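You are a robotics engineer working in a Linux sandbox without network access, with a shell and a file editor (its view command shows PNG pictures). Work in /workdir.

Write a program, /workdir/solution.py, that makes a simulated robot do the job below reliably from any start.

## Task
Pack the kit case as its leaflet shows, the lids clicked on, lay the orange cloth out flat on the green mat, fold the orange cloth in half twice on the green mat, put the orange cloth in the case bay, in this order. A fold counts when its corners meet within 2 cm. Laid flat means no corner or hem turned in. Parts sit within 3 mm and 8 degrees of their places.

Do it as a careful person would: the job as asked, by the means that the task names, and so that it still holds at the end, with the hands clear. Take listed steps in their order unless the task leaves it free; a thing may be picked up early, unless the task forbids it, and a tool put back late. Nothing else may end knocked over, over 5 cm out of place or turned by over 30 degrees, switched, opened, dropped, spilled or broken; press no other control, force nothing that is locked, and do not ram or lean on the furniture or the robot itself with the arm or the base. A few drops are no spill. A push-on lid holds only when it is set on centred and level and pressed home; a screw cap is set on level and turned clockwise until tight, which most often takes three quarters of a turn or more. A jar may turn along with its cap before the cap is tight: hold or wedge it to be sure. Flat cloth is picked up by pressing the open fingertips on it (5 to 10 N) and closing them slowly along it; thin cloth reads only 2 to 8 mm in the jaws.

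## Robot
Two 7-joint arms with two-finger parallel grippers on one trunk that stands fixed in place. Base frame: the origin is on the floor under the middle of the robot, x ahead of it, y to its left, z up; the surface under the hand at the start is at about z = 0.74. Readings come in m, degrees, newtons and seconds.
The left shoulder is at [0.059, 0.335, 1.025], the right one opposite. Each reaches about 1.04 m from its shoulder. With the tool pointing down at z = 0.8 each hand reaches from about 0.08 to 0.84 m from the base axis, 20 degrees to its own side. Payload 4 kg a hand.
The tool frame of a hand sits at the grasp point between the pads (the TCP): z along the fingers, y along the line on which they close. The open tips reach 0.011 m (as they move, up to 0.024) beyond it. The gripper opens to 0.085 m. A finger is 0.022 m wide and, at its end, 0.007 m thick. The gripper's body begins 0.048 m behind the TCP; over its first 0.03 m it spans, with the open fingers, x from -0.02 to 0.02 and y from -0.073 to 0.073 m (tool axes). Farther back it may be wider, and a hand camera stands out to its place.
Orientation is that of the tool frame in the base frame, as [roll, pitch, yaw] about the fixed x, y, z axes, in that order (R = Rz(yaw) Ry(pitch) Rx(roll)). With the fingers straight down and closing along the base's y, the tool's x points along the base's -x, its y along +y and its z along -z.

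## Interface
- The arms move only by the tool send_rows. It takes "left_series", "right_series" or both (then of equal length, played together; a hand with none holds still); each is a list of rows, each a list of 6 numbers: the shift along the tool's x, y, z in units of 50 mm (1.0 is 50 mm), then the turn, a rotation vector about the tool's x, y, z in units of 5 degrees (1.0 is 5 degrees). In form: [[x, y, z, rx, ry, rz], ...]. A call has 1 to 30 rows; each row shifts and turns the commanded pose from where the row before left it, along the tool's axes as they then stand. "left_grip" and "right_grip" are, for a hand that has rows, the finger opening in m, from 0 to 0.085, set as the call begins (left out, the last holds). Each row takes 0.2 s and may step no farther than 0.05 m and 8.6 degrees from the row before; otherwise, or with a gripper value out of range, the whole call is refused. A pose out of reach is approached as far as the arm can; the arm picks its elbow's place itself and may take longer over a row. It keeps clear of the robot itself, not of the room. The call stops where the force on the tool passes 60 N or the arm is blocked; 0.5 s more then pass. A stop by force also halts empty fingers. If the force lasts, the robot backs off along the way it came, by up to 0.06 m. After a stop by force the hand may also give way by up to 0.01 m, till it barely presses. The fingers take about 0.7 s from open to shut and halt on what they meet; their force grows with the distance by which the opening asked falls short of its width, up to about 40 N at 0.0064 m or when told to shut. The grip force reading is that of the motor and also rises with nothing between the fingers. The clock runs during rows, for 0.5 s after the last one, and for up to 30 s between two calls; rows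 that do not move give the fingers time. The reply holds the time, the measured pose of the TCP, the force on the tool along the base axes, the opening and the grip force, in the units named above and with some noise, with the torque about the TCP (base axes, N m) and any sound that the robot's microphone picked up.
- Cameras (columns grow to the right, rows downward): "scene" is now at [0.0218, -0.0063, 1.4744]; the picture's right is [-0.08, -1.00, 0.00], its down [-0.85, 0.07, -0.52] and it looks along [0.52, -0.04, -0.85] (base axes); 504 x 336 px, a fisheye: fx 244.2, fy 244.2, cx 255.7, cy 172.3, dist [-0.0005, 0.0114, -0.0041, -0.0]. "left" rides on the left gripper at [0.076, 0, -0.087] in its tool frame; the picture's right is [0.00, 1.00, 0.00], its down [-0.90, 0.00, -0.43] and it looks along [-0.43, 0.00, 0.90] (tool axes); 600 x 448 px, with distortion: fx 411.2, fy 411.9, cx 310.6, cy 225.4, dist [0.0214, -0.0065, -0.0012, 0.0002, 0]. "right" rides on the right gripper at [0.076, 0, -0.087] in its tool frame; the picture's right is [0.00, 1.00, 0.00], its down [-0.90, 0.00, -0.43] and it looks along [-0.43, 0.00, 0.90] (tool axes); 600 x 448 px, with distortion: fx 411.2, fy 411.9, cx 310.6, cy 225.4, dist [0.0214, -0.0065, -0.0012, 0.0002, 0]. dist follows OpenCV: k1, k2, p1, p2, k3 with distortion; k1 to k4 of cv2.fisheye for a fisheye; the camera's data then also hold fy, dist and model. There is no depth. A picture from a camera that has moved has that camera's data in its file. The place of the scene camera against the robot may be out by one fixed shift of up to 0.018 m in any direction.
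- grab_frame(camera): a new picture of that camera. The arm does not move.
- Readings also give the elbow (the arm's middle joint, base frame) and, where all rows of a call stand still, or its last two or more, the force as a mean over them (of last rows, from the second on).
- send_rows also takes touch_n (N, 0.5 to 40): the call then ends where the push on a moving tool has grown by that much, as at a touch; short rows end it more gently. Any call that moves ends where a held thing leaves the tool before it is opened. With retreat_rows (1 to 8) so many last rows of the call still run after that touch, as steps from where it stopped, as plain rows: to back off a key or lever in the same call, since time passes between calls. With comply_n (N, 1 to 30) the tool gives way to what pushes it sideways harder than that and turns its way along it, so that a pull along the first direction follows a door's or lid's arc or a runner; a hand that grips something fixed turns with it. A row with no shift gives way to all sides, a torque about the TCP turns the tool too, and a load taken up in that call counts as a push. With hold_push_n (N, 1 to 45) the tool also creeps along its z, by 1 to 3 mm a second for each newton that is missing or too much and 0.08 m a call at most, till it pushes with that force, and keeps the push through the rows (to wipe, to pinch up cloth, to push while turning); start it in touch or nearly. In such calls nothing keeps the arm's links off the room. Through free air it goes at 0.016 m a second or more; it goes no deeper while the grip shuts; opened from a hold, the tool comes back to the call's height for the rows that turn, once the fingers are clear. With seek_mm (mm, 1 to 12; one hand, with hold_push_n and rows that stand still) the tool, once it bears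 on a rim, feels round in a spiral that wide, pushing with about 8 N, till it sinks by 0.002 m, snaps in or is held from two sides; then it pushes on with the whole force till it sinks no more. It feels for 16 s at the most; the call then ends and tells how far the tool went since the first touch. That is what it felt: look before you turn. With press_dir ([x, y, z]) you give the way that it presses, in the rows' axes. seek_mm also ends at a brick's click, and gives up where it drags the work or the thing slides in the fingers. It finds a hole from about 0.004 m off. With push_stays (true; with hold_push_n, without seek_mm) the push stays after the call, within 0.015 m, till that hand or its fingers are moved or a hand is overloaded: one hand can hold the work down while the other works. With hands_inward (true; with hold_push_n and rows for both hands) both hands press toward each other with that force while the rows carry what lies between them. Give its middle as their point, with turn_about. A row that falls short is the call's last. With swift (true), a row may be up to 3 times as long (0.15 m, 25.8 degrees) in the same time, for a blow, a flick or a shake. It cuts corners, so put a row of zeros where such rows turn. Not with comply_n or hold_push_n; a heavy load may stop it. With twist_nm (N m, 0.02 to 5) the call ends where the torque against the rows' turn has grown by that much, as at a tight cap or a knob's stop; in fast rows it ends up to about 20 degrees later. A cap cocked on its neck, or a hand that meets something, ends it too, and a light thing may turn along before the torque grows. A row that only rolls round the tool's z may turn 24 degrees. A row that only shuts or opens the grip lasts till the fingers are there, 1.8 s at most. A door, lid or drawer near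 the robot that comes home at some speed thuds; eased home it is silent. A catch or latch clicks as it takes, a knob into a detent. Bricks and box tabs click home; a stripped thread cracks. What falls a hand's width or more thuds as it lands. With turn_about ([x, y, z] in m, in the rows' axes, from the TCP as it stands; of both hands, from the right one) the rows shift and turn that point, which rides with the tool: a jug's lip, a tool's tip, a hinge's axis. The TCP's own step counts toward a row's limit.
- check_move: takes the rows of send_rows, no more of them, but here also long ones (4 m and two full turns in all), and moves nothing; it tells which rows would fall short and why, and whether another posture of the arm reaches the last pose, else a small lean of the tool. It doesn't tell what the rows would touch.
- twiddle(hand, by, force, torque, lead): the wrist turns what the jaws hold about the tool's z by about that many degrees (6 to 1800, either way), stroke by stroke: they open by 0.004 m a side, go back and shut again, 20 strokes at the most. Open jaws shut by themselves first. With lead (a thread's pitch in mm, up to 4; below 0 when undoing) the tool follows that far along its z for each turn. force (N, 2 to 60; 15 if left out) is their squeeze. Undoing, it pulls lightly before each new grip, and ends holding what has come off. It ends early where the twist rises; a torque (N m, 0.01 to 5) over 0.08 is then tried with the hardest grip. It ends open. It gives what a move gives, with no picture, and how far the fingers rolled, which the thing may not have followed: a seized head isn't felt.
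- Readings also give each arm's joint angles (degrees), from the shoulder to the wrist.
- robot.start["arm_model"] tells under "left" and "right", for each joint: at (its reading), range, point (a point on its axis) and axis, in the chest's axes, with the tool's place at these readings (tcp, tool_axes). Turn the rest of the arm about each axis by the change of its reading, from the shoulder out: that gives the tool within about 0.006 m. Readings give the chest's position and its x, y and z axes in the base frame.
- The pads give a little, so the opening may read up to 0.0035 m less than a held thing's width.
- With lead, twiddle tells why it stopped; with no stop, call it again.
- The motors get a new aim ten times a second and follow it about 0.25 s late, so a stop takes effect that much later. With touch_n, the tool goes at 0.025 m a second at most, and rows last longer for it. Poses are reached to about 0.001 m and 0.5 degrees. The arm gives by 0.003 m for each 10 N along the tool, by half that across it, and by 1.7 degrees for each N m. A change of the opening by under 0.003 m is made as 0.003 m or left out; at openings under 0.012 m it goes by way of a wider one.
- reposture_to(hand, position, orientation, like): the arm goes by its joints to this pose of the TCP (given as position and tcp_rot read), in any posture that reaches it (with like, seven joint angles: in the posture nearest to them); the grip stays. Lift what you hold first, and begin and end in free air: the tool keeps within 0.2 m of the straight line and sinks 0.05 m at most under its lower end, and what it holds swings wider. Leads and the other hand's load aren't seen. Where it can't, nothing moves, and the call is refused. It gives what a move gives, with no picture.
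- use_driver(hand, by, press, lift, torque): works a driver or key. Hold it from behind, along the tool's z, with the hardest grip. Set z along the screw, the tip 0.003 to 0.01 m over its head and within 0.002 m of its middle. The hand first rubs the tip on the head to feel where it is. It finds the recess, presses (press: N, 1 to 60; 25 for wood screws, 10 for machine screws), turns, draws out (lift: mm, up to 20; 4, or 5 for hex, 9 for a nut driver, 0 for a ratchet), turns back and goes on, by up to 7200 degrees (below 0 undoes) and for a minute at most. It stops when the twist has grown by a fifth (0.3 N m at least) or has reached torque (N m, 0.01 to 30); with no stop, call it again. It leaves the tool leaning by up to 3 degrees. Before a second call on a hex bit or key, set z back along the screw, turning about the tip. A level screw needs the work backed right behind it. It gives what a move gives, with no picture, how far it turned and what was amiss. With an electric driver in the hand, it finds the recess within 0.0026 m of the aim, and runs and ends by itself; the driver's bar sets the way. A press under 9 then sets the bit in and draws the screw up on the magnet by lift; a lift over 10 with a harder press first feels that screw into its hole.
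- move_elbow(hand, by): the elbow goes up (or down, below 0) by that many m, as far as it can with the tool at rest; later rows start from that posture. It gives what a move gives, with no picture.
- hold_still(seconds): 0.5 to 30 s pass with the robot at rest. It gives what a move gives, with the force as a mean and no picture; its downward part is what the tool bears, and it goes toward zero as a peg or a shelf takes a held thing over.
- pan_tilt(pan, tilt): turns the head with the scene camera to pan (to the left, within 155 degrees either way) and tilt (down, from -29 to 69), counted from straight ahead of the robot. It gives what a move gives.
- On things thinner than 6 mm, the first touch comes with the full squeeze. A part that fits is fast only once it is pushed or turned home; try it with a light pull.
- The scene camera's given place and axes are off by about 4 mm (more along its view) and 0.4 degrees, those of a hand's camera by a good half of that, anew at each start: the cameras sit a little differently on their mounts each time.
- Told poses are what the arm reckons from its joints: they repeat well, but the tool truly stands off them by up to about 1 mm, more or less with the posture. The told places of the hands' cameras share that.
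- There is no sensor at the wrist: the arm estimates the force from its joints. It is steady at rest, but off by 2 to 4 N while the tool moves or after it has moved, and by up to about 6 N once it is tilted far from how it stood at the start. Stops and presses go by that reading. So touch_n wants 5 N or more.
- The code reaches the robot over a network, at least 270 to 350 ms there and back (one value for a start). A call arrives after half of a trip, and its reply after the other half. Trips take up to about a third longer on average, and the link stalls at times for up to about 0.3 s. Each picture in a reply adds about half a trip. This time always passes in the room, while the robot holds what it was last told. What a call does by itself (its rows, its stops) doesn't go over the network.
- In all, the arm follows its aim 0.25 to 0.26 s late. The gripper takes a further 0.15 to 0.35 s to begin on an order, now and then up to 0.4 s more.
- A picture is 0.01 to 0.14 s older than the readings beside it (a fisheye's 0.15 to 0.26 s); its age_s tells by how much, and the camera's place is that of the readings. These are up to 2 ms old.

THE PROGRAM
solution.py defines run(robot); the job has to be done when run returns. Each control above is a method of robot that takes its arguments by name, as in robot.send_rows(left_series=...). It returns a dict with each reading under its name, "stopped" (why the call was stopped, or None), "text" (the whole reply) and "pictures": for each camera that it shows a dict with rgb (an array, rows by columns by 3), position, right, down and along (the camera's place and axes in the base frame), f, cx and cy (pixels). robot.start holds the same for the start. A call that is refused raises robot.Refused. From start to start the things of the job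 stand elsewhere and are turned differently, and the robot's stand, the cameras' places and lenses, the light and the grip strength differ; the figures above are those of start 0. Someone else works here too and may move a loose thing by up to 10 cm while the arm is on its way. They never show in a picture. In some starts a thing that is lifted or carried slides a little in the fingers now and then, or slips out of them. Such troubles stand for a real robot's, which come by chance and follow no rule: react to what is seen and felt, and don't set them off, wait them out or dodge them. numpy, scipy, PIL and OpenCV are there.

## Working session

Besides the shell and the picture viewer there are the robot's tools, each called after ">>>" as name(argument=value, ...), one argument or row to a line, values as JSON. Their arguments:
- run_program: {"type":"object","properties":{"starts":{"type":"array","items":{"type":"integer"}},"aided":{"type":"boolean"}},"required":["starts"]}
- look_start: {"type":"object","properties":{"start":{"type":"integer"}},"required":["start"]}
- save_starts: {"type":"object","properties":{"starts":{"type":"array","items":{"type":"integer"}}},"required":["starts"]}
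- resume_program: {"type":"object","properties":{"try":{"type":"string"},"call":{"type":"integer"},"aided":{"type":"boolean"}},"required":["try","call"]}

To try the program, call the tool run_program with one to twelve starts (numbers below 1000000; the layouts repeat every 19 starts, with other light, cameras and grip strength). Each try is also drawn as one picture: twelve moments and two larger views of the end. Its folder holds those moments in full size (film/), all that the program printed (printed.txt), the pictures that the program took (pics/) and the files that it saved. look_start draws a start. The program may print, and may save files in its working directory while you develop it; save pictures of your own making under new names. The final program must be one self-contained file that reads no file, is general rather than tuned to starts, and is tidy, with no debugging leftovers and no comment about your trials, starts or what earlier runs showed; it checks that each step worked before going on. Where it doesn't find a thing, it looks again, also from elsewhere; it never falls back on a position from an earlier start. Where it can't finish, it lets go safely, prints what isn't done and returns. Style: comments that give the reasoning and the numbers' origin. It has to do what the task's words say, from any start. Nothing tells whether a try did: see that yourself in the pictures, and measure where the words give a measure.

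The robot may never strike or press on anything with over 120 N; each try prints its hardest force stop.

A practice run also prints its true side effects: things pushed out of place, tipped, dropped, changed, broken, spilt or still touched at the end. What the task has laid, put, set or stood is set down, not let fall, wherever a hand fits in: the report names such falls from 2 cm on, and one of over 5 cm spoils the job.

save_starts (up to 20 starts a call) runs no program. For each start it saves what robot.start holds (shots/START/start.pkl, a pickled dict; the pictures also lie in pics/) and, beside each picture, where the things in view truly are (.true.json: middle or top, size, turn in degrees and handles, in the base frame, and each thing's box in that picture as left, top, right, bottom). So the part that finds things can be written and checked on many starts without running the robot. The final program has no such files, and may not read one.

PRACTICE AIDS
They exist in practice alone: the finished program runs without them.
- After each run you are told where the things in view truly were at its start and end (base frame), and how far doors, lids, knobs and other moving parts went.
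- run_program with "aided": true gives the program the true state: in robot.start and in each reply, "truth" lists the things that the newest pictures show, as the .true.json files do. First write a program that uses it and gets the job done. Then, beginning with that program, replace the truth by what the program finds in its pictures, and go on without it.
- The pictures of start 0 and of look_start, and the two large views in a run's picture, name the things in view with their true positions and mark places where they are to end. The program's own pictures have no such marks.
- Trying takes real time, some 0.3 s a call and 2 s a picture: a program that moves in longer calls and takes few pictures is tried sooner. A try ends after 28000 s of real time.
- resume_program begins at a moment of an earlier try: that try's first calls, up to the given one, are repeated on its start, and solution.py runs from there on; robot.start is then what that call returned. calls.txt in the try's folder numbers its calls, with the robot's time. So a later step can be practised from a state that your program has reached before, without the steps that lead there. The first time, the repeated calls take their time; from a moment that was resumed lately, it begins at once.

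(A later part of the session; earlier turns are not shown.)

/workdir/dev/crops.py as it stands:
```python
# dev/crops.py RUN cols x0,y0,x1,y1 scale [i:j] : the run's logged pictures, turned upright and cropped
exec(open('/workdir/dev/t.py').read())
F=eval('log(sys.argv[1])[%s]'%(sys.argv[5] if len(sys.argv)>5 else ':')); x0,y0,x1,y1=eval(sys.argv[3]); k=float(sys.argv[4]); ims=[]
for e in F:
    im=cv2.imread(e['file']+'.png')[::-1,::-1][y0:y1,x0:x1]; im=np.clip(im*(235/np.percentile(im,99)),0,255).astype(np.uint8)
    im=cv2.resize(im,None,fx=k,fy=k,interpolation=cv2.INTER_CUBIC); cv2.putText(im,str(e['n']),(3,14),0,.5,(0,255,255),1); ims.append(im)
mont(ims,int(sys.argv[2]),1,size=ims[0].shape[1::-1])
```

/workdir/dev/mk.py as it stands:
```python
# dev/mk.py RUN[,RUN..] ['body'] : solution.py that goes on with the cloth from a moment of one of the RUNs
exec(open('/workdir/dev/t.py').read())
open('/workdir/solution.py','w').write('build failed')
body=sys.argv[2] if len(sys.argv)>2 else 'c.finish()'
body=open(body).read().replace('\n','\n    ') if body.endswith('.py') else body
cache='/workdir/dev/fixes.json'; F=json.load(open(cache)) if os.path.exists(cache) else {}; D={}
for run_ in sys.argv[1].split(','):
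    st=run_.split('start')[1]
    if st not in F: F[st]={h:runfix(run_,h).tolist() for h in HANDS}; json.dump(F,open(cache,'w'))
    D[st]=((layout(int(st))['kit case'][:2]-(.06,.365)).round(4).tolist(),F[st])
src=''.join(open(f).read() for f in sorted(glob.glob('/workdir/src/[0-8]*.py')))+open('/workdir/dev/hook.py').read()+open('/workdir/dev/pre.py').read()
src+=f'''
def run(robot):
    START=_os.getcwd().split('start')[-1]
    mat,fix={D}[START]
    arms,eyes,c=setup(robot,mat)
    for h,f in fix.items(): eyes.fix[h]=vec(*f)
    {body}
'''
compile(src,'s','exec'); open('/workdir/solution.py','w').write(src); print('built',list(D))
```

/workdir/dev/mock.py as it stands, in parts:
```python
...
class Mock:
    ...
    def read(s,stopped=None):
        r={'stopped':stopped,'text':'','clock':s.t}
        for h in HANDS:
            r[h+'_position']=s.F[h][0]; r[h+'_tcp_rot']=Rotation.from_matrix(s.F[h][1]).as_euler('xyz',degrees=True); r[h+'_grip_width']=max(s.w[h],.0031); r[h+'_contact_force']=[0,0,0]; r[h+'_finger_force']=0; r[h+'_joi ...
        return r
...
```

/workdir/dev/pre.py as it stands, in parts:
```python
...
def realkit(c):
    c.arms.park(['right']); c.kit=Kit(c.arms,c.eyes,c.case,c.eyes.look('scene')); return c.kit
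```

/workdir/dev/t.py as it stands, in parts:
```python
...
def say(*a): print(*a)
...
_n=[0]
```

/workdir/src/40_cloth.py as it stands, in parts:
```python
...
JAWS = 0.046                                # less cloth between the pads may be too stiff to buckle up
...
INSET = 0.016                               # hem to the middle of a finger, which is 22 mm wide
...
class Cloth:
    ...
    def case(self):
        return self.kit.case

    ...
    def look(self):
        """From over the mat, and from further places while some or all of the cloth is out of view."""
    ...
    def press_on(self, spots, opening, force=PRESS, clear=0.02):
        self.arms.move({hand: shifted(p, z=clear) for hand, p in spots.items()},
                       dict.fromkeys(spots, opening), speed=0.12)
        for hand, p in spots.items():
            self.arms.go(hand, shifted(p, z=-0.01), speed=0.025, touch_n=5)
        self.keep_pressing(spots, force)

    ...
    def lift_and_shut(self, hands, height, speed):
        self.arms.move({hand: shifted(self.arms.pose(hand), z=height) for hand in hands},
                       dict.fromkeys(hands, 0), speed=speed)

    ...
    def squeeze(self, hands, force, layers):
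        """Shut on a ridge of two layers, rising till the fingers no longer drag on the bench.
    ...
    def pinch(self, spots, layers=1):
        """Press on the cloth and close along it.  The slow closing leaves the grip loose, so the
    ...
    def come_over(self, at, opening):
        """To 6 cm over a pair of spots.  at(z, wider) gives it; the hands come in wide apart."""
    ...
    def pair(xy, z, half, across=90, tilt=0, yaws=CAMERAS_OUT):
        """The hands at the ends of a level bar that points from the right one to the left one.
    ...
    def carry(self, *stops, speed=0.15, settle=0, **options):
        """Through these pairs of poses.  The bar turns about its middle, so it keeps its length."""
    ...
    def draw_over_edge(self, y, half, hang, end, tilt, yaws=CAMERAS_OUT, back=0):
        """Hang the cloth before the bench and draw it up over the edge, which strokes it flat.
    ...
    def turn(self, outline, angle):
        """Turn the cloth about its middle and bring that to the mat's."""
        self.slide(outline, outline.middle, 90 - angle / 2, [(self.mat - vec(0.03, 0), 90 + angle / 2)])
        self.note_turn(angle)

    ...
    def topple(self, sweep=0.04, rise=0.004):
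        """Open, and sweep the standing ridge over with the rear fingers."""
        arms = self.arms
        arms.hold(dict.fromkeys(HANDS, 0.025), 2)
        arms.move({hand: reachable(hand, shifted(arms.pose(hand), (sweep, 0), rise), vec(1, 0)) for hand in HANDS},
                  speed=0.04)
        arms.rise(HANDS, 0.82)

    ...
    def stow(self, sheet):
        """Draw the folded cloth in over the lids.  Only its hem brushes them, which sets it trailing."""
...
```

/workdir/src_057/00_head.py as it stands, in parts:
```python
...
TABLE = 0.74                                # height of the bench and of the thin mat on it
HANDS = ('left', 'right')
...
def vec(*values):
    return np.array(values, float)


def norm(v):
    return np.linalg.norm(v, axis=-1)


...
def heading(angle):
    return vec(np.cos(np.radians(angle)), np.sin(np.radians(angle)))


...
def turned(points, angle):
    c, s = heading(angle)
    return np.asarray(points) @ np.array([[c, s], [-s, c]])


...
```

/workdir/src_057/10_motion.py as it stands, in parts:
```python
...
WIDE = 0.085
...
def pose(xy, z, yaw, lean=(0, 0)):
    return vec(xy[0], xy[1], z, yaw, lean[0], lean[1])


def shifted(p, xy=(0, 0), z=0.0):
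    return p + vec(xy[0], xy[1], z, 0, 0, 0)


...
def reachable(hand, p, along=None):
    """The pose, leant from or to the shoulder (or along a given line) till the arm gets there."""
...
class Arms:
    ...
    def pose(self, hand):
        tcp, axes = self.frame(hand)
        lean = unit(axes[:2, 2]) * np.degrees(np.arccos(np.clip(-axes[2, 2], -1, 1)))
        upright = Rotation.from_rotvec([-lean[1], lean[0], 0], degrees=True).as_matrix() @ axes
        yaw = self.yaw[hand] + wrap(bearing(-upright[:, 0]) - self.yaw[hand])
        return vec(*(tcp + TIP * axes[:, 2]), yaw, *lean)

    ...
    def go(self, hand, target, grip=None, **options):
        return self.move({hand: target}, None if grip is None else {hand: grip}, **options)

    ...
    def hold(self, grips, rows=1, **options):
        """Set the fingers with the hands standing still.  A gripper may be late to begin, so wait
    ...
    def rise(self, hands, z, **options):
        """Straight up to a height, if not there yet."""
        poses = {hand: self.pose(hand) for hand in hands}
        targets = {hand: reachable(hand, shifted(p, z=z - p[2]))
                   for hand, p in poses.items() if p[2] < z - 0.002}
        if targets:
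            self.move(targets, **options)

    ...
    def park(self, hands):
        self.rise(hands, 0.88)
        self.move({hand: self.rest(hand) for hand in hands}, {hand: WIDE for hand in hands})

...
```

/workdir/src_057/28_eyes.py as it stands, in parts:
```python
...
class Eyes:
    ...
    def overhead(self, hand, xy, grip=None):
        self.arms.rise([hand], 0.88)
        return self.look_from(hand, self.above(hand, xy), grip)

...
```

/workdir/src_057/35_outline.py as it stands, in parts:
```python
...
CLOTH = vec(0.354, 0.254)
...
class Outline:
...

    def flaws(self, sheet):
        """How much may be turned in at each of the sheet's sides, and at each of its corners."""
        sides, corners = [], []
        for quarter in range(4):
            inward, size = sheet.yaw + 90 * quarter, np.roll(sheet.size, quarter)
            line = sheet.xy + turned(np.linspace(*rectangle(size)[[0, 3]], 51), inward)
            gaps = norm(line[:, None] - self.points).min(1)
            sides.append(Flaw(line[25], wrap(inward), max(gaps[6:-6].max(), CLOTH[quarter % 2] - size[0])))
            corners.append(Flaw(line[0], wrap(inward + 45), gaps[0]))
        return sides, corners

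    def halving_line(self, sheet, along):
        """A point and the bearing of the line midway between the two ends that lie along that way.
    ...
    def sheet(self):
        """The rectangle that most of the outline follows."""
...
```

```bash
cd /workdir
python - <<'E'
import re
p='/workdir/src/35_outline.py'; s=open(p).read()
s=s.replace('''    def flaws(self, sheet):''','''    def crossings(self, xy, way):
        """How far along that way the line through xy enters and leaves, over the width of open jaws."""
        along, aside = turned(self.points - xy, -way).T
        return [np.median(along[(abs(aside) < 0.025) & (side * along > 0)]) for side in (-1, 1)]

    def flaws(self, sheet):''')
open(p,'w').write(s)
E
cat > dev/z10.py <<'E'
globals()['MAX_REAL']=1300
def state():
    o=c.look(); s=o.sheet(); say('SHEET', round(o.area / CLOTH.prod(), 3), s.xy.round(4), round(s.yaw, 1), s.size.round(4), round(s.flaw, 4)); return o,s
ORD=[None]
def note(tag,cam='left'):
    if cam: eyes.look(cam)
    C=vec(*TRUTH['orange cloth']['own_corners'])*1000
    if ORD[0] is None: say('NOTE',tag,C.round().tolist()); return C/1000
    C=C[ORD[0]]; m=C[1:3].mean(0)
    say('NOTE',_n[0],'%-12s'%tag,'at %.0f %.0f %.0f'%tuple(m),' | '.join('%3.0f %3.0f %3.0f'%tuple(p-m) for p in C),'top %.0f'%(TRUTH['orange cloth']['top_z']*1000-740),'spread %.0f'%norm(C[:,None]-C).max()); return C/1000
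def lay(xy,half,across,tilt,hang,aside,back,notes=False):
    c.carry(c.pair(xy,TABLE+hang+.03,half,across,tilt))
    if notes: note('hang')
    at=c.draw_over_edge(mat[1]+aside,half,hang,hang+.03,tilt,back=back); c.carry(at(hang+.03,.755),speed=.08,settle=1); c.topple()
o,s=state(); xy,across=o.halving_line(s,s.yaw); xy=xy-.004*heading(s.yaw); half=CLOTH[1]/2-INSET
c.pinch(c.come_over(lambda z, wider: c.pair(xy, z, half + wider, across, 0), JAWS),1); lay(xy,half,across,0,CLOTH[0]/2,.03,35)
o,s=state(); note('F1',None); c.turn(o,-(s.yaw%180)); o,s=state()
C=note('turned',None); near=sorted(np.argsort(C[:,0])[:2],key=lambda i:C[i,1]); far=sorted(np.argsort(C[:,0])[2:],key=lambda i:-C[i,1]); ORD[0]=near+far
xy,across=o.halving_line(s,s.yaw); lo,hi=o.crossings(xy,across); say('NOTE cross',xy,lo,hi); lo+=.015; hi-=.0125
xy=xy+(lo+hi)/2*heading(across); half=(hi-lo)/2; tilt=(15,4); note('flat',None)
spots=c.come_over(lambda z, wider: c.pair(xy, z, half + wider, across, tilt), JAWS)
c.press_on(spots,JAWS,12); note('pressed'); arms.hold(dict.fromkeys(HANDS,.009),2,hold_push_n=12); note('closed'); c.squeeze(HANDS,12,2); c.lift_and_shut(HANDS,.015,.05); note('pinched')
lay(xy,half,across,tilt,CLOTH[1]/2,.07,22,True)
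o,s=state(); C=note('F2',None)
def comb(C,lean=3,close=.025):
    arms.park(['right']); x,y=C[:,0].min()+.005,C[1:3,1].min()-.013
    p=reachable('left',pose((x+WIDE/2,y),TABLE-.009,270,(lean,0)),vec(0,1))
    arms.go('left',shifted(p,z=.09),WIDE); c.press_on({'left':p},WIDE,6); note('comb down')
    arms.hold({'left':WIDE-close},2,hold_push_n=6); note('combed'); arms.rise(['left'],.80); return note('comb off')
C=comb(C)
o,s=state(); k=realkit(c); c.doubts=2
car=c.take_folded; po=c.press_on; sq=c.squeeze
def spy2(s):
    c.press_on=lambda sp,op:po(sp,op,20); c.squeeze=lambda h,f,l:sq(h,20,l)
    note('before','right'); b=car(s); note('bay hang'); c.press_on=po; c.squeeze=sq; return b
c.take_folded=spy2; c.stow(s); eyes.overhead('left',c.case.xy,WIDE); C=note('bay',None)
E
python dev/mk.py 047_start87 dev/z10.py; python - <<'E'
import subprocess
print(open('/workdir/dev/m2.py').read()[:1500])
E
```

```text
built ['87']
import sys; sys.argv=['x']
exec(open('/workdir/dev/mock.py').read().split("if __name__")[0])
for mat in((.535,-.265),(.685,-.115)):
    mat=vec(*mat); m,c=fake(mat)
    class O:
        middle=mat-(.03,0); points=middle+rectangle(CLOTH); chord=lambda s,xy,w:(0.005,.09); halving_line=lambda s,sheet,along:(sheet.xy,along+90)
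    c.fold(O(),Sheet(vec(c.edge+.215,mat[1]+.01),1.,CLOTH,0)); c.fold(O(),Sheet(mat-(.03,0),2,vec(.253,.1755),0)); print('stow'); c.stow(Sheet(vec(c.edge+.12,mat[1]+.07),-89,CLOTH/2,0))
    print('fetch'); m.w={h:.085 for h in HANDS}; c.arms.park(HANDS); O.plan=Plan(c.case.xy-.2,c.case.xy+.2,.002); O.mask=(norm(O.plan.xy-c.case.xy)<.06).astype(np.uint8); c.fetch(O())
```

>>> resume_program(
  try="047_start87",
  call=262,
  aided=true,
)

```text
start 87: the program crashed; ended at 700 s after 72 calls; force stops 0; side effects: none; picture: runs/061_start87/film.png
truly, at the start (base frame, m): red parts pot middle [0.528, 0.214, 0.761], turned 57.0 degrees; yellow parts pot middle [0.546, 0.348, 0.761], turned -93.0 degrees; blue parts pot middle [0.58, 0.284, 0.761], turned -90.0 degrees; dark pusher middle [0.566, 0.15, 0.768], turned 63.0 degrees; red pot lid middle [0.47, 0.31, 0.748], turned -169.0 degrees; yellow pot lid middle [0.526, 0.034, 0.748], turned 76.0 degrees; blue pot lid middle [0.473, 0.395, 0.748], turned -108.0 degrees; orange cloth middle [0.778, -0.089, 0.761], its own corners [[0.681, -0.073, 0.759], [0.744, -0.186, 0.742], [0.75, -0.146, 0.745], [0.816, 0.002, 0.741]], 22% lying open; green mat top [0.685, -0.115, 0.74], turned -90.0 degrees; case bay top [0.771, 0.25, 0.746], turned -90.0 degrees; kit case middle [0.745, 0.25, 0.755], turned -90.0 degrees; black lock pack middle [0.645, 0.52, 0.748], turned -86.0 degrees
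truly, at the end (base frame, m): red parts pot middle [0.657, 0.335, 0.767], turned 59.0 degrees; yellow parts pot middle [0.657, 0.275, 0.767], turned -160.0 degrees; blue parts pot middle [0.657, 0.215, 0.767], turned -168.0 degrees; dark pusher middle [0.657, 0.159, 0.774], turned 12.0 degrees; red pot lid middle [0.657, 0.335, 0.79], turned -170.0 degrees; yellow pot lid middle [0.657, 0.275, 0.79], turned 75.0 degrees; blue pot lid middle [0.657, 0.215, 0.79], turned -108.0 degrees; orange cloth middle [0.549, -0.046, 0.744], its own corners [[0.495, 0.037, 0.746], [0.494, 0.038, 0.741], [0.486, 0.037, 0.743], [0.483, 0.032, 0.745]], 26% lying open; green mat top [0.685, -0.115, 0.74], turned -90.0 degrees; case bay top [0.771, 0.25, 0.746], turned -90.0 degrees; kit case middle [0.745, 0.251, 0.755], turned -90.0 degrees
Traceback (most recent call last):
  File "solution.py", line 1759, in run
    C=comb(C)
  File "solution.py", line 1758, in comb
    arms.hold({'left':WIDE-close},2,hold_push_n=6); note('combed'); arms.rise(['left'],.80); return note('comb off')
                                                                    ~~~~~~~~~^^^^^^^^^^^^^^
  File "solution.py", line 223, in rise
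    self.move(targets, **options)
    ~~~~~~~~~^^^^^^^^^^^^^^^^^^^^
  File "solution.py", line 192, in move
    return self.play(paths, grips, **options)
           ~~~~~~~~~^^^^^^^^^^^^^^^^^^^^^^^^^
  File "solution.py", line 180, in play
    raise Trouble(reply['stopped'])
<run_path>.Trouble: stopped in row 2 (left hand): the held thing left the tool; the commanded pose is now the measured one
```

```bash
cd /workdir; grep -h "NOTE\|GRIP\|SHEET" runs/061_start87/log.txt | cut -c1-200; awk '$1>=40 && ($2=="l"||$2=="r") {print $1,$2,$3,$4,$5,$7,$8,"F",$10,$11,$12,"w",$14,$15}' runs/061_start87/log.txt | awk '{if($2=="l"){printf "\n%s   ",$0}else printf "%s", $0}'; echo; grep -h " pic " runs/061_start87/log.txt | cut -c1-30 | tr '\n' ' '
```

```text
SHEET 1.005 [ 0.6578 -0.1141] 0.2 [0.354  0.2551] 0.0078
GRIP [0.0084, 0.0088]
SHEET 0.507 [ 0.5705 -0.0836] 89.1 [0.2565 0.1777] 0.0028
NOTE F1 [[483.0, -212.0, 742.0], [488.0, 40.0, 744.0], [486.0, 47.0, 741.0], [483.0, -209.0, 741.0]]
SHEET 0.503 [ 0.6558 -0.1133] 0.9 [0.2563 0.1765] 0.0043
NOTE turned [[529.0, -30.0, 742.0], [779.0, -28.0, 744.0], [784.0, -25.0, 741.0], [532.0, -29.0, 741.0]]
NOTE cross [ 0.65574434 -0.11331909] -0.08668089373976307 0.08845891715349011
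NOTE 37 flat         at 658 -27 741 -129  -3   1 | -126  -2   0 | 126   2   0 | 121  -1   3 top 13 spread 255
NOTE 44 pressed      at 660 -26 741 -128  -2   1 | -126  -2   0 | 126   2   0 | 120  -2   3 top 13 spread 254
NOTE 46 closed       at 662 -27 741 -112  -3   0 | -108  -2   0 | 108   2   0 | 102  -1   3 top 29 spread 221
GRIP [0.0049, 0.0038]
NOTE 50 pinched      at 660 -27 741 -110  -3   0 | -106  -2   0 | 106   2   0 |  98   0   3 top 42 spread 215
NOTE 52 hang         at 658 -31 782  -4  -2   8 |  -2  -3   0 |   2   3  -0 |  18   1  16 top 176 spread 25
SHEET 0.26 [ 0.5528 -0.0488] -89.6 [0.1781 0.1324] 0.0079
NOTE 63 F2           at 486 36 744   6   3   2 |  -0  -3   1 |   0   3  -1 |  14   4  -3 top 15 spread 16
NOTE 69 comb down    at 488 36 741   6   2   2 |  -0  -2   0 |   0   2   0 |  14   4   0 top 15 spread 15
NOTE 71 combed       at 506 34 741   8   2   4 |  -2  -2   0 |   2   2   0 |  12   4   0 top 33 spread 15

40 l 0.6561 -0.0372 0.7605 0 -15 F 1.2 -0.5 1.3 w 0.0465 0.0   40 r 0.6552 -0.1854 0.7600 0 4 F -0.6 0.8 -1.7 w 0.0458 0.1
41 l 0.6568 -0.0379 0.7426 0 -15 F 1.2 -0.1 2.2 w 0.0465 0.8   42 r 0.6554 -0.1852 0.7389 0 4 F -1.1 1.0 -0.3 w 0.0458 0.0
43 l 0.6584 -0.0402 0.7422 0 -15 F 0.2 3.0 9.6 w 0.0469 1.3   43 r 0.6571 -0.1845 0.7383 0 4 F -2.8 -0.6 12.3 w 0.0469 2.5
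45 l 0.6600 -0.0421 0.7444 1 -16 F 0.7 -0.7 11.4 w 0.0091 7.1   45 r 0.6574 -0.1837 0.7415 1 4 F -0.9 -0.2 12.3 w 0.0084 2.8
47 l 0.6576 -0.0406 0.7465 0 -15 F 1.8 0.6 1.4 w 0.0049 24.4   47 r 0.6549 -0.1842 0.7444 0 4 F 0.4 -0.7 0.5 w 0.0038 26.5
48 l 0.6573 -0.0406 0.7464 0 -15 F 1.9 0.5 1.4 w 0.0049 24.4   48 r 0.6550 -0.1843 0.7444 0 4 F 0.5 -0.6 0.5 w 0.0038 26.2
49 l 0.6567 -0.0405 0.7602 0 -15 F 0.8 -0.7 -1.6 w 0.0046 23.9   49 r 0.6556 -0.1839 0.7598 0 4 F 0.2 0.5 -0.8 w 0.0038 26.8
51 l 0.6563 -0.0370 0.8968 -0 -15 F 1.2 -0.1 -1.5 w 0.0046 23.3   51 r 0.6554 -0.1856 0.8978 0 4 F 0.3 -0.7 -1.9 w 0.0038 26.4
53 l 0.3996 0.0286 0.8823 -22 -15 F 1.0 -0.2 -0.1 w 0.0046 23.5   53 r 0.3991 -0.1195 0.8818 -22 4 F 0.4 1.1 -1.5 w 0.0038 26.5
54 l 0.4748 0.0293 0.7784 -22 -15 F -0.3 -0.3 0.1 w 0.0046 23.1   54 r 0.4745 -0.1185 0.7768 -22 4 F -0.4 0.7 -0.1 w 0.0038 26.2
55 l 0.5821 0.0292 0.7633 -22 -15 F -1.2 -0.6 0.8 w 0.0046 22.9   55 r 0.5825 -0.1194 0.7648 -22 4 F -0.1 0.3 -1.7 w 0.0038 26.3
56 l 0.5962 0.0288 0.7559 -22 -15 F -0.6 1.0 0.5 w 0.0046 22.5   56 r 0.5970 -0.1182 0.7551 -22 4 F 1.0 1.8 -1.7 w 0.0038 26.1
57 l 0.5963 0.0288 0.7561 -22 -15 F -0.2 1.0 0.0 w 0.0252 0.1   57 r 0.5970 -0.1181 0.7552 -22 4 F 1.1 1.7 -1.6 w 0.0252 0.0
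58 l 0.6364 0.0287 0.7600 -18 -15 F -0.2 0.3 -0.3 w 0.0252 0.2   58 r 0.6369 -0.1187 0.7592 -19 4 F 0.1 0.8 -1.3 w 0.0252 0.0
59 l 0.6369 0.0287 0.8202 -16 -16 F 0.5 1.1 -0.4 w 0.0252 0.1   59 r 0.6366 -0.1177 0.8197 -17 4 F 0.6 0.0 -0.2 w 0.0252 0.0
60 l 0.3999 0.4000 1.0000 -0 0 F 1.2 -2.1 -0.3 w 0.0847 0.2   60 r 0.6644 -0.1165 1.0604 25 -0 F -1.4 -1.0 0.6 w 0.0847 0.262 r 0.5536 0.0050 1.0599 25 0 F 0.8 0.2 -0.9 w 0.0847 0.264 r 0.4007 -0.4006 1.0001 0 -0 F 0.8 -0.1 -0.4 w 0.0847 0.0
65 l 0.5344 0.0206 0.8212 3 0 F 0.3 -0.7 0.7 w 0.0847 0.1   
66 l 0.5331 0.0191 0.7510 3 -0 F -0.2 -1.5 1.9 w 0.0847 0.1   
67 l 0.5339 0.0196 0.7317 3 -0 F 0.8 0.4 1.8 w 0.0851 0.3   
68 l 0.5329 0.0191 0.7309 3 -0 F -0.9 0.9 4.9 w 0.0858 2.6   
70 l 0.5346 0.0181 0.7372 4 -0 F 0.2 1.3 7.2 w 0.0612 1.7   
72 l 0.5334 0.0200 0.7959 3 -0 F 1.1 -1.3 -1.1 w 0.0598 0.1   
2 pic right 309_right [[0.484, 24 pic right 332_right [[0.483 26 pic right 334_right 37 pic right 346_right [[0.529 44 pic left 354_left [[0.531,  46 pic left 356_left [[0.55, - 50 pic left 360_left [[0.55, - 52 pic left 362_left [[0.655,  61 pic right 371_right [[0.493 63 pic right 374_right 69 pic left 380_left [[0.494,  71 pic left 382_left [[0.515,  
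```

```bash
cd /workdir; python dev/crops.py 061_start87 4 0,0,600,448 0.75 2:; ls v
```

```text
a.png
b.png
c39.png
c40.png
c42.png
c44.png
c45.png
c46.png
c47.png
c48.png
c49.png
m0.png
m1.png
m2.png
r.png
```

View /workdir/v/a.png

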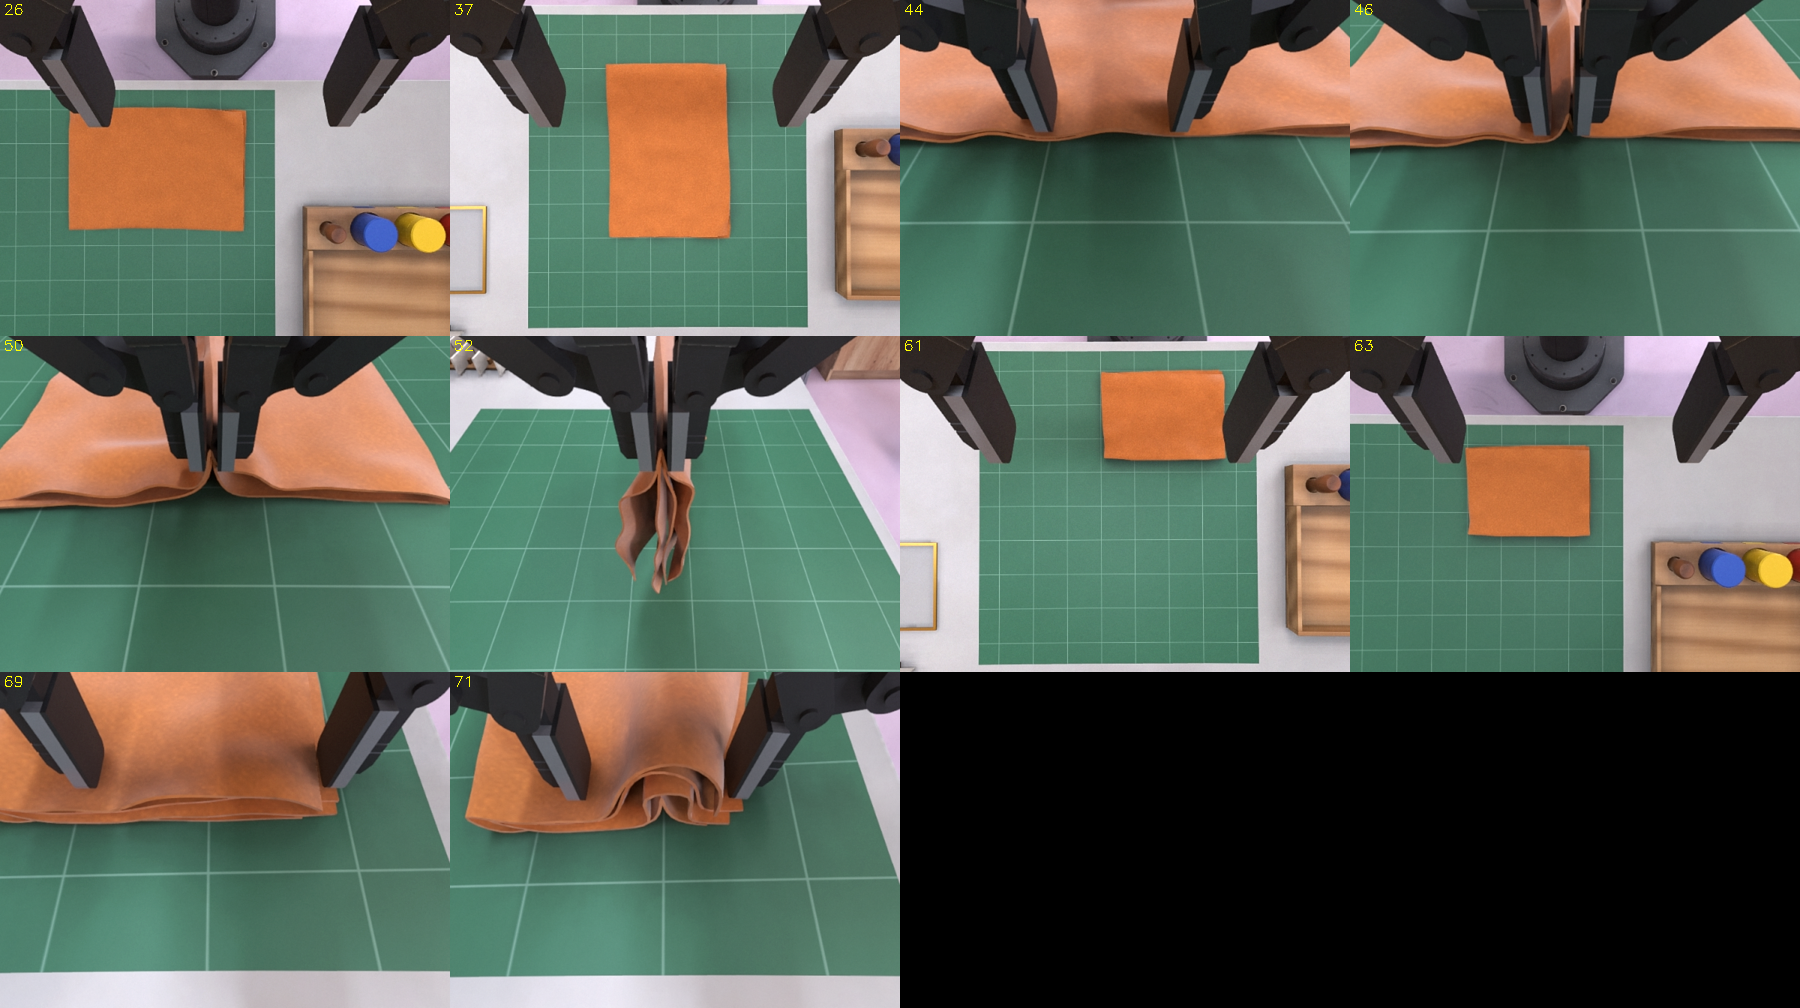

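```bash
cd /workdir; python - <<'E'
import cv2,numpy as np
def c(n,box,k):
    im=cv2.imread(f'runs/061_start87/pics/{n}_left.png')[::-1,::-1]; x0,y0,x1,y1=box
    return cv2.resize(im[y0:y1,x0:x1],None,fx=k,fy=k,interpolation=cv2.INTER_CUBIC)
a=c(380,(0,110,500,230),3); b=c(354,(50,130,550,220),3); d=c(360,(50,130,550,250),3); e=np.hstack([c(362,(160,130,410,360),3),c(356,(160,0,410,230),3)])
cv2.imwrite('v/a.png',np.vstack([a,b,d,e]))
E
```

```text
(no output)
```

View /workdir/v/a.png

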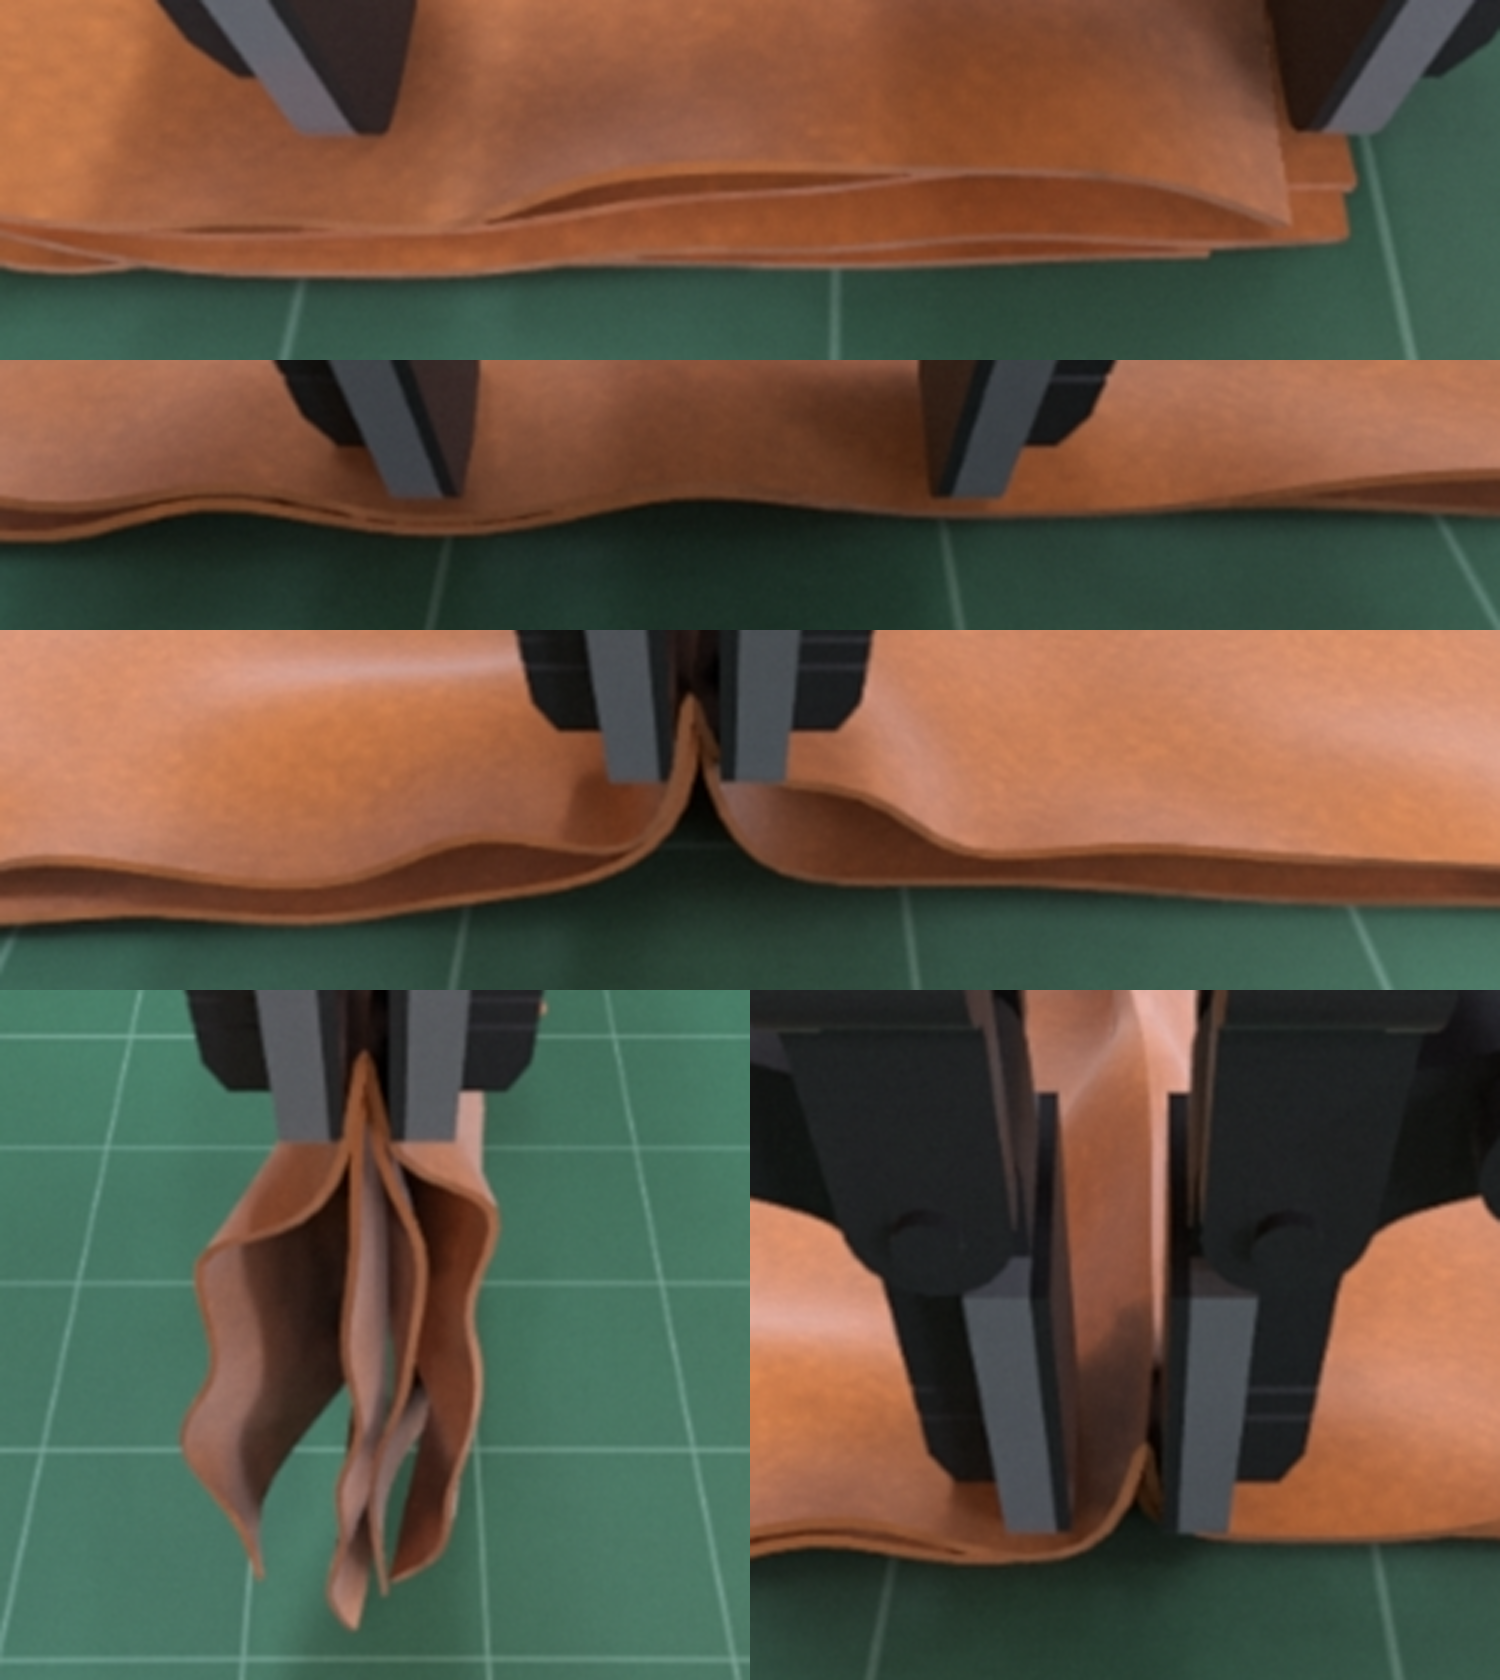

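```bash
cd /workdir; grep -h " pic " runs/060_start87/log.txt | cut -c1-24 | tr '\n' ' '; python dev/crops.py 060_start87 4 0,60,600,400 0.8 4:12; awk '$1>=40 && $1<=57 && ($2=="l"||$2=="r") {print $1,$2,$3,$4,$5,$7,$8,"F",$10,$11,$12,"w",$14,$15}' runs/060_start87/log.txt | awk '{if($2=="l"){printf "\n%s   ",$0}else printf "%s", $0}'
```

```text
2 pic right 309_right [[ 24 pic right 332_right [ 26 pic right 334_right 37 pic right 346_right [ 38 pic left 347_left 39 pic left 348_left 50 pic left 360_left [[0 52 pic left 362_left [[0 57 pic left 367_left [[0 59 pic left 369_left [[0 61 pic left 371_left [[0 65 pic left 376_left 69 pic left 380_left [[0 72 pic left 383_left [[0 75 pic left 386_left [[0 78 pic left 389_left [[0 81 pic left 393_left [[0 
40 l 0.6562 -0.0094 0.8893 0 -6 F -0.2 -1.4 0.3 w 0.0458 0.1   40 r 0.6554 -0.2182 0.8896 0 6 F -1.0 -0.8 -0.5 w 0.0458 0.1
41 l 0.6567 -0.0453 0.8006 0 -6 F 0.4 0.4 1.1 w 0.0458 0.1   41 r 0.6546 -0.1808 0.8013 0 6 F -0.3 -1.7 0.2 w 0.0458 0.2
42 l 0.6558 -0.0441 0.7592 -0 -6 F 0.6 -0.5 -0.1 w 0.0458 0.1   42 r 0.6545 -0.1814 0.7599 0 6 F 1.2 -0.7 -0.9 w 0.0458 0.1
43 l 0.6566 -0.0439 0.7414 -0 -6 F 0.1 0.0 2.8 w 0.0458 0.2   44 r 0.6545 -0.1810 0.7396 -0 6 F 0.5 -0.2 -0.6 w 0.0458 0.1
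45 l 0.6590 -0.0459 0.7406 0 -6 F -2.7 2.7 15.4 w 0.0469 3.0   45 r 0.6560 -0.1802 0.7386 0 6 F -2.7 -0.9 19.4 w 0.0476 4.8
46 l 0.6623 -0.0493 0.7435 1 -6 F -1.5 1.0 22.1 w 0.0095 9.8   46 r 0.6613 -0.1797 0.7416 1 6 F 1.7 -1.8 22.1 w 0.0084 6.1
47 l 0.6574 -0.0472 0.7439 0 -6 F 0.5 -2.6 2.1 w 0.0032 38.1   47 r 0.6543 -0.1794 0.7422 0 6 F -0.4 0.6 -0.2 w 0.0038 30.7
48 l 0.6574 -0.0472 0.7439 0 -6 F 0.4 -2.7 2.0 w 0.0032 38.0   48 r 0.6543 -0.1795 0.7422 0 6 F -0.5 0.6 -0.2 w 0.0038 30.5
49 l 0.6565 -0.0466 0.7560 0 -6 F 0.6 -0.9 -0.2 w 0.0032 37.5   49 r 0.6550 -0.1795 0.7579 0 6 F 0.5 -0.2 -0.1 w 0.0038 30.5
51 l 0.6566 -0.0453 0.8973 1 -6 F 0.9 -3.8 -1.0 w 0.0032 37.8   51 r 0.6538 -0.1808 0.8982 0 6 F -0.3 2.2 -0.6 w 0.0038 30.7
53 l 0.4008 0.0228 0.8823 -35 -7 F 0.5 -2.9 -0.7 w 0.0028 37.8   53 r 0.4004 -0.1135 0.8825 -35 6 F 1.3 2.6 -1.4 w 0.0038 30.3
54 l 0.4738 0.0241 0.7774 -35 -5 F 0.5 -3.3 0.3 w 0.0028 37.3   54 r 0.4745 -0.1132 0.7769 -35 6 F 1.2 4.2 -1.4 w 0.0038 30.2
55 l 0.5822 0.0232 0.7657 -24 -6 F -1.3 -3.0 1.7 w 0.0028 38.3   55 r 0.5817 -0.1139 0.7647 -29 6 F 0.6 5.1 -2.7 w 0.0038 30.8
56 l 0.5973 0.0234 0.7554 -21 -6 F -1.4 -1.1 1.2 w 0.0028 37.9   56 r 0.5971 -0.1133 0.7557 -27 6 F 0.3 4.0 -2.2 w 0.0038 30.4
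```

View /workdir/v/a.png

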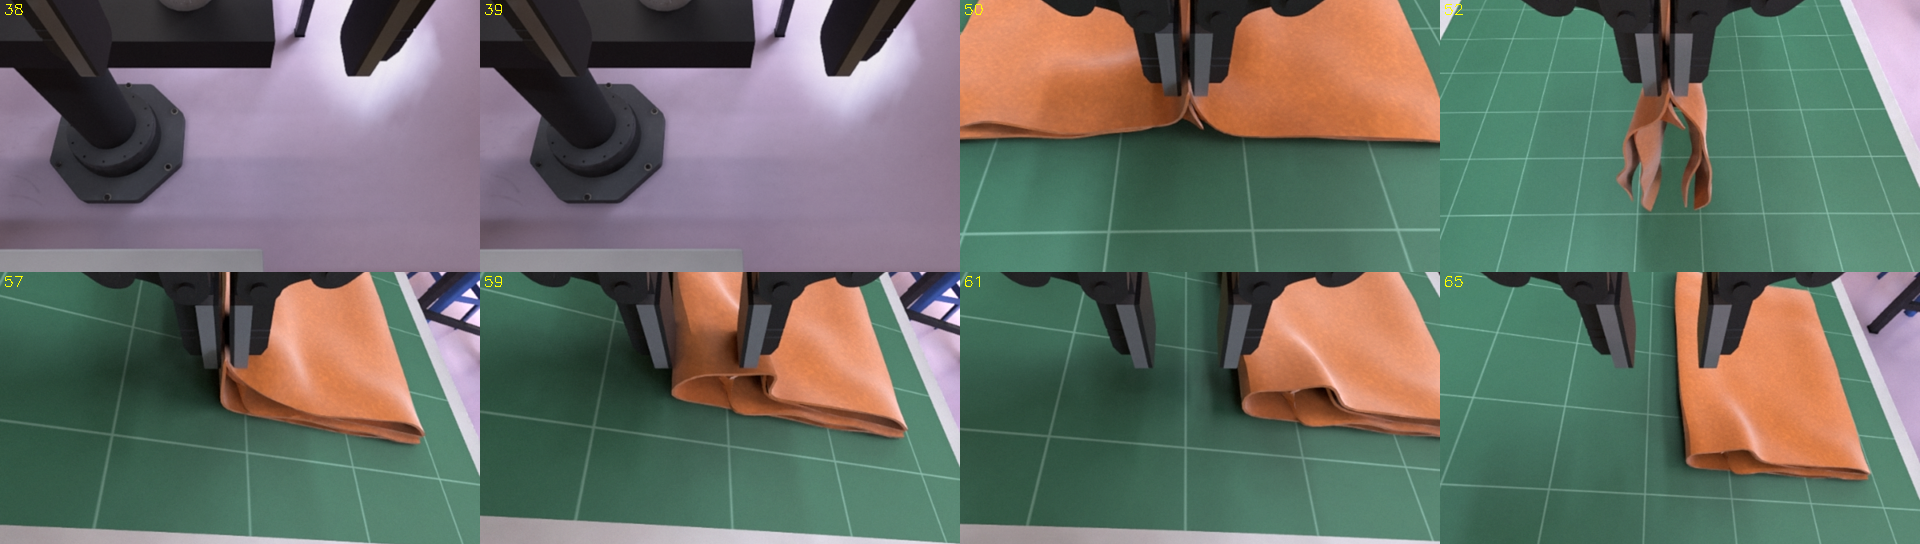

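```bash
cd /workdir; wc -l runs/061_start87/calls.txt; sed -n '260,266p;296,302p' runs/061_start87/calls.txt | cut -c1-150
```

```text
334 runs/061_start87/calls.txt
260 547.6 s send_rows
261 551.4 s send_rows
262 551.8 s grab_frame
263 553.2 s send_rows
264 553.6 s grab_frame
265 558.0 s send_rows
266 559.7 s send_rows
296 626.8 s send_rows
297 627.9 s send_rows
298 632.4 s send_rows
299 632.7 s grab_frame
300 637.3 s send_rows
301 638.9 s send_rows
302 640.4 s send_rows
```

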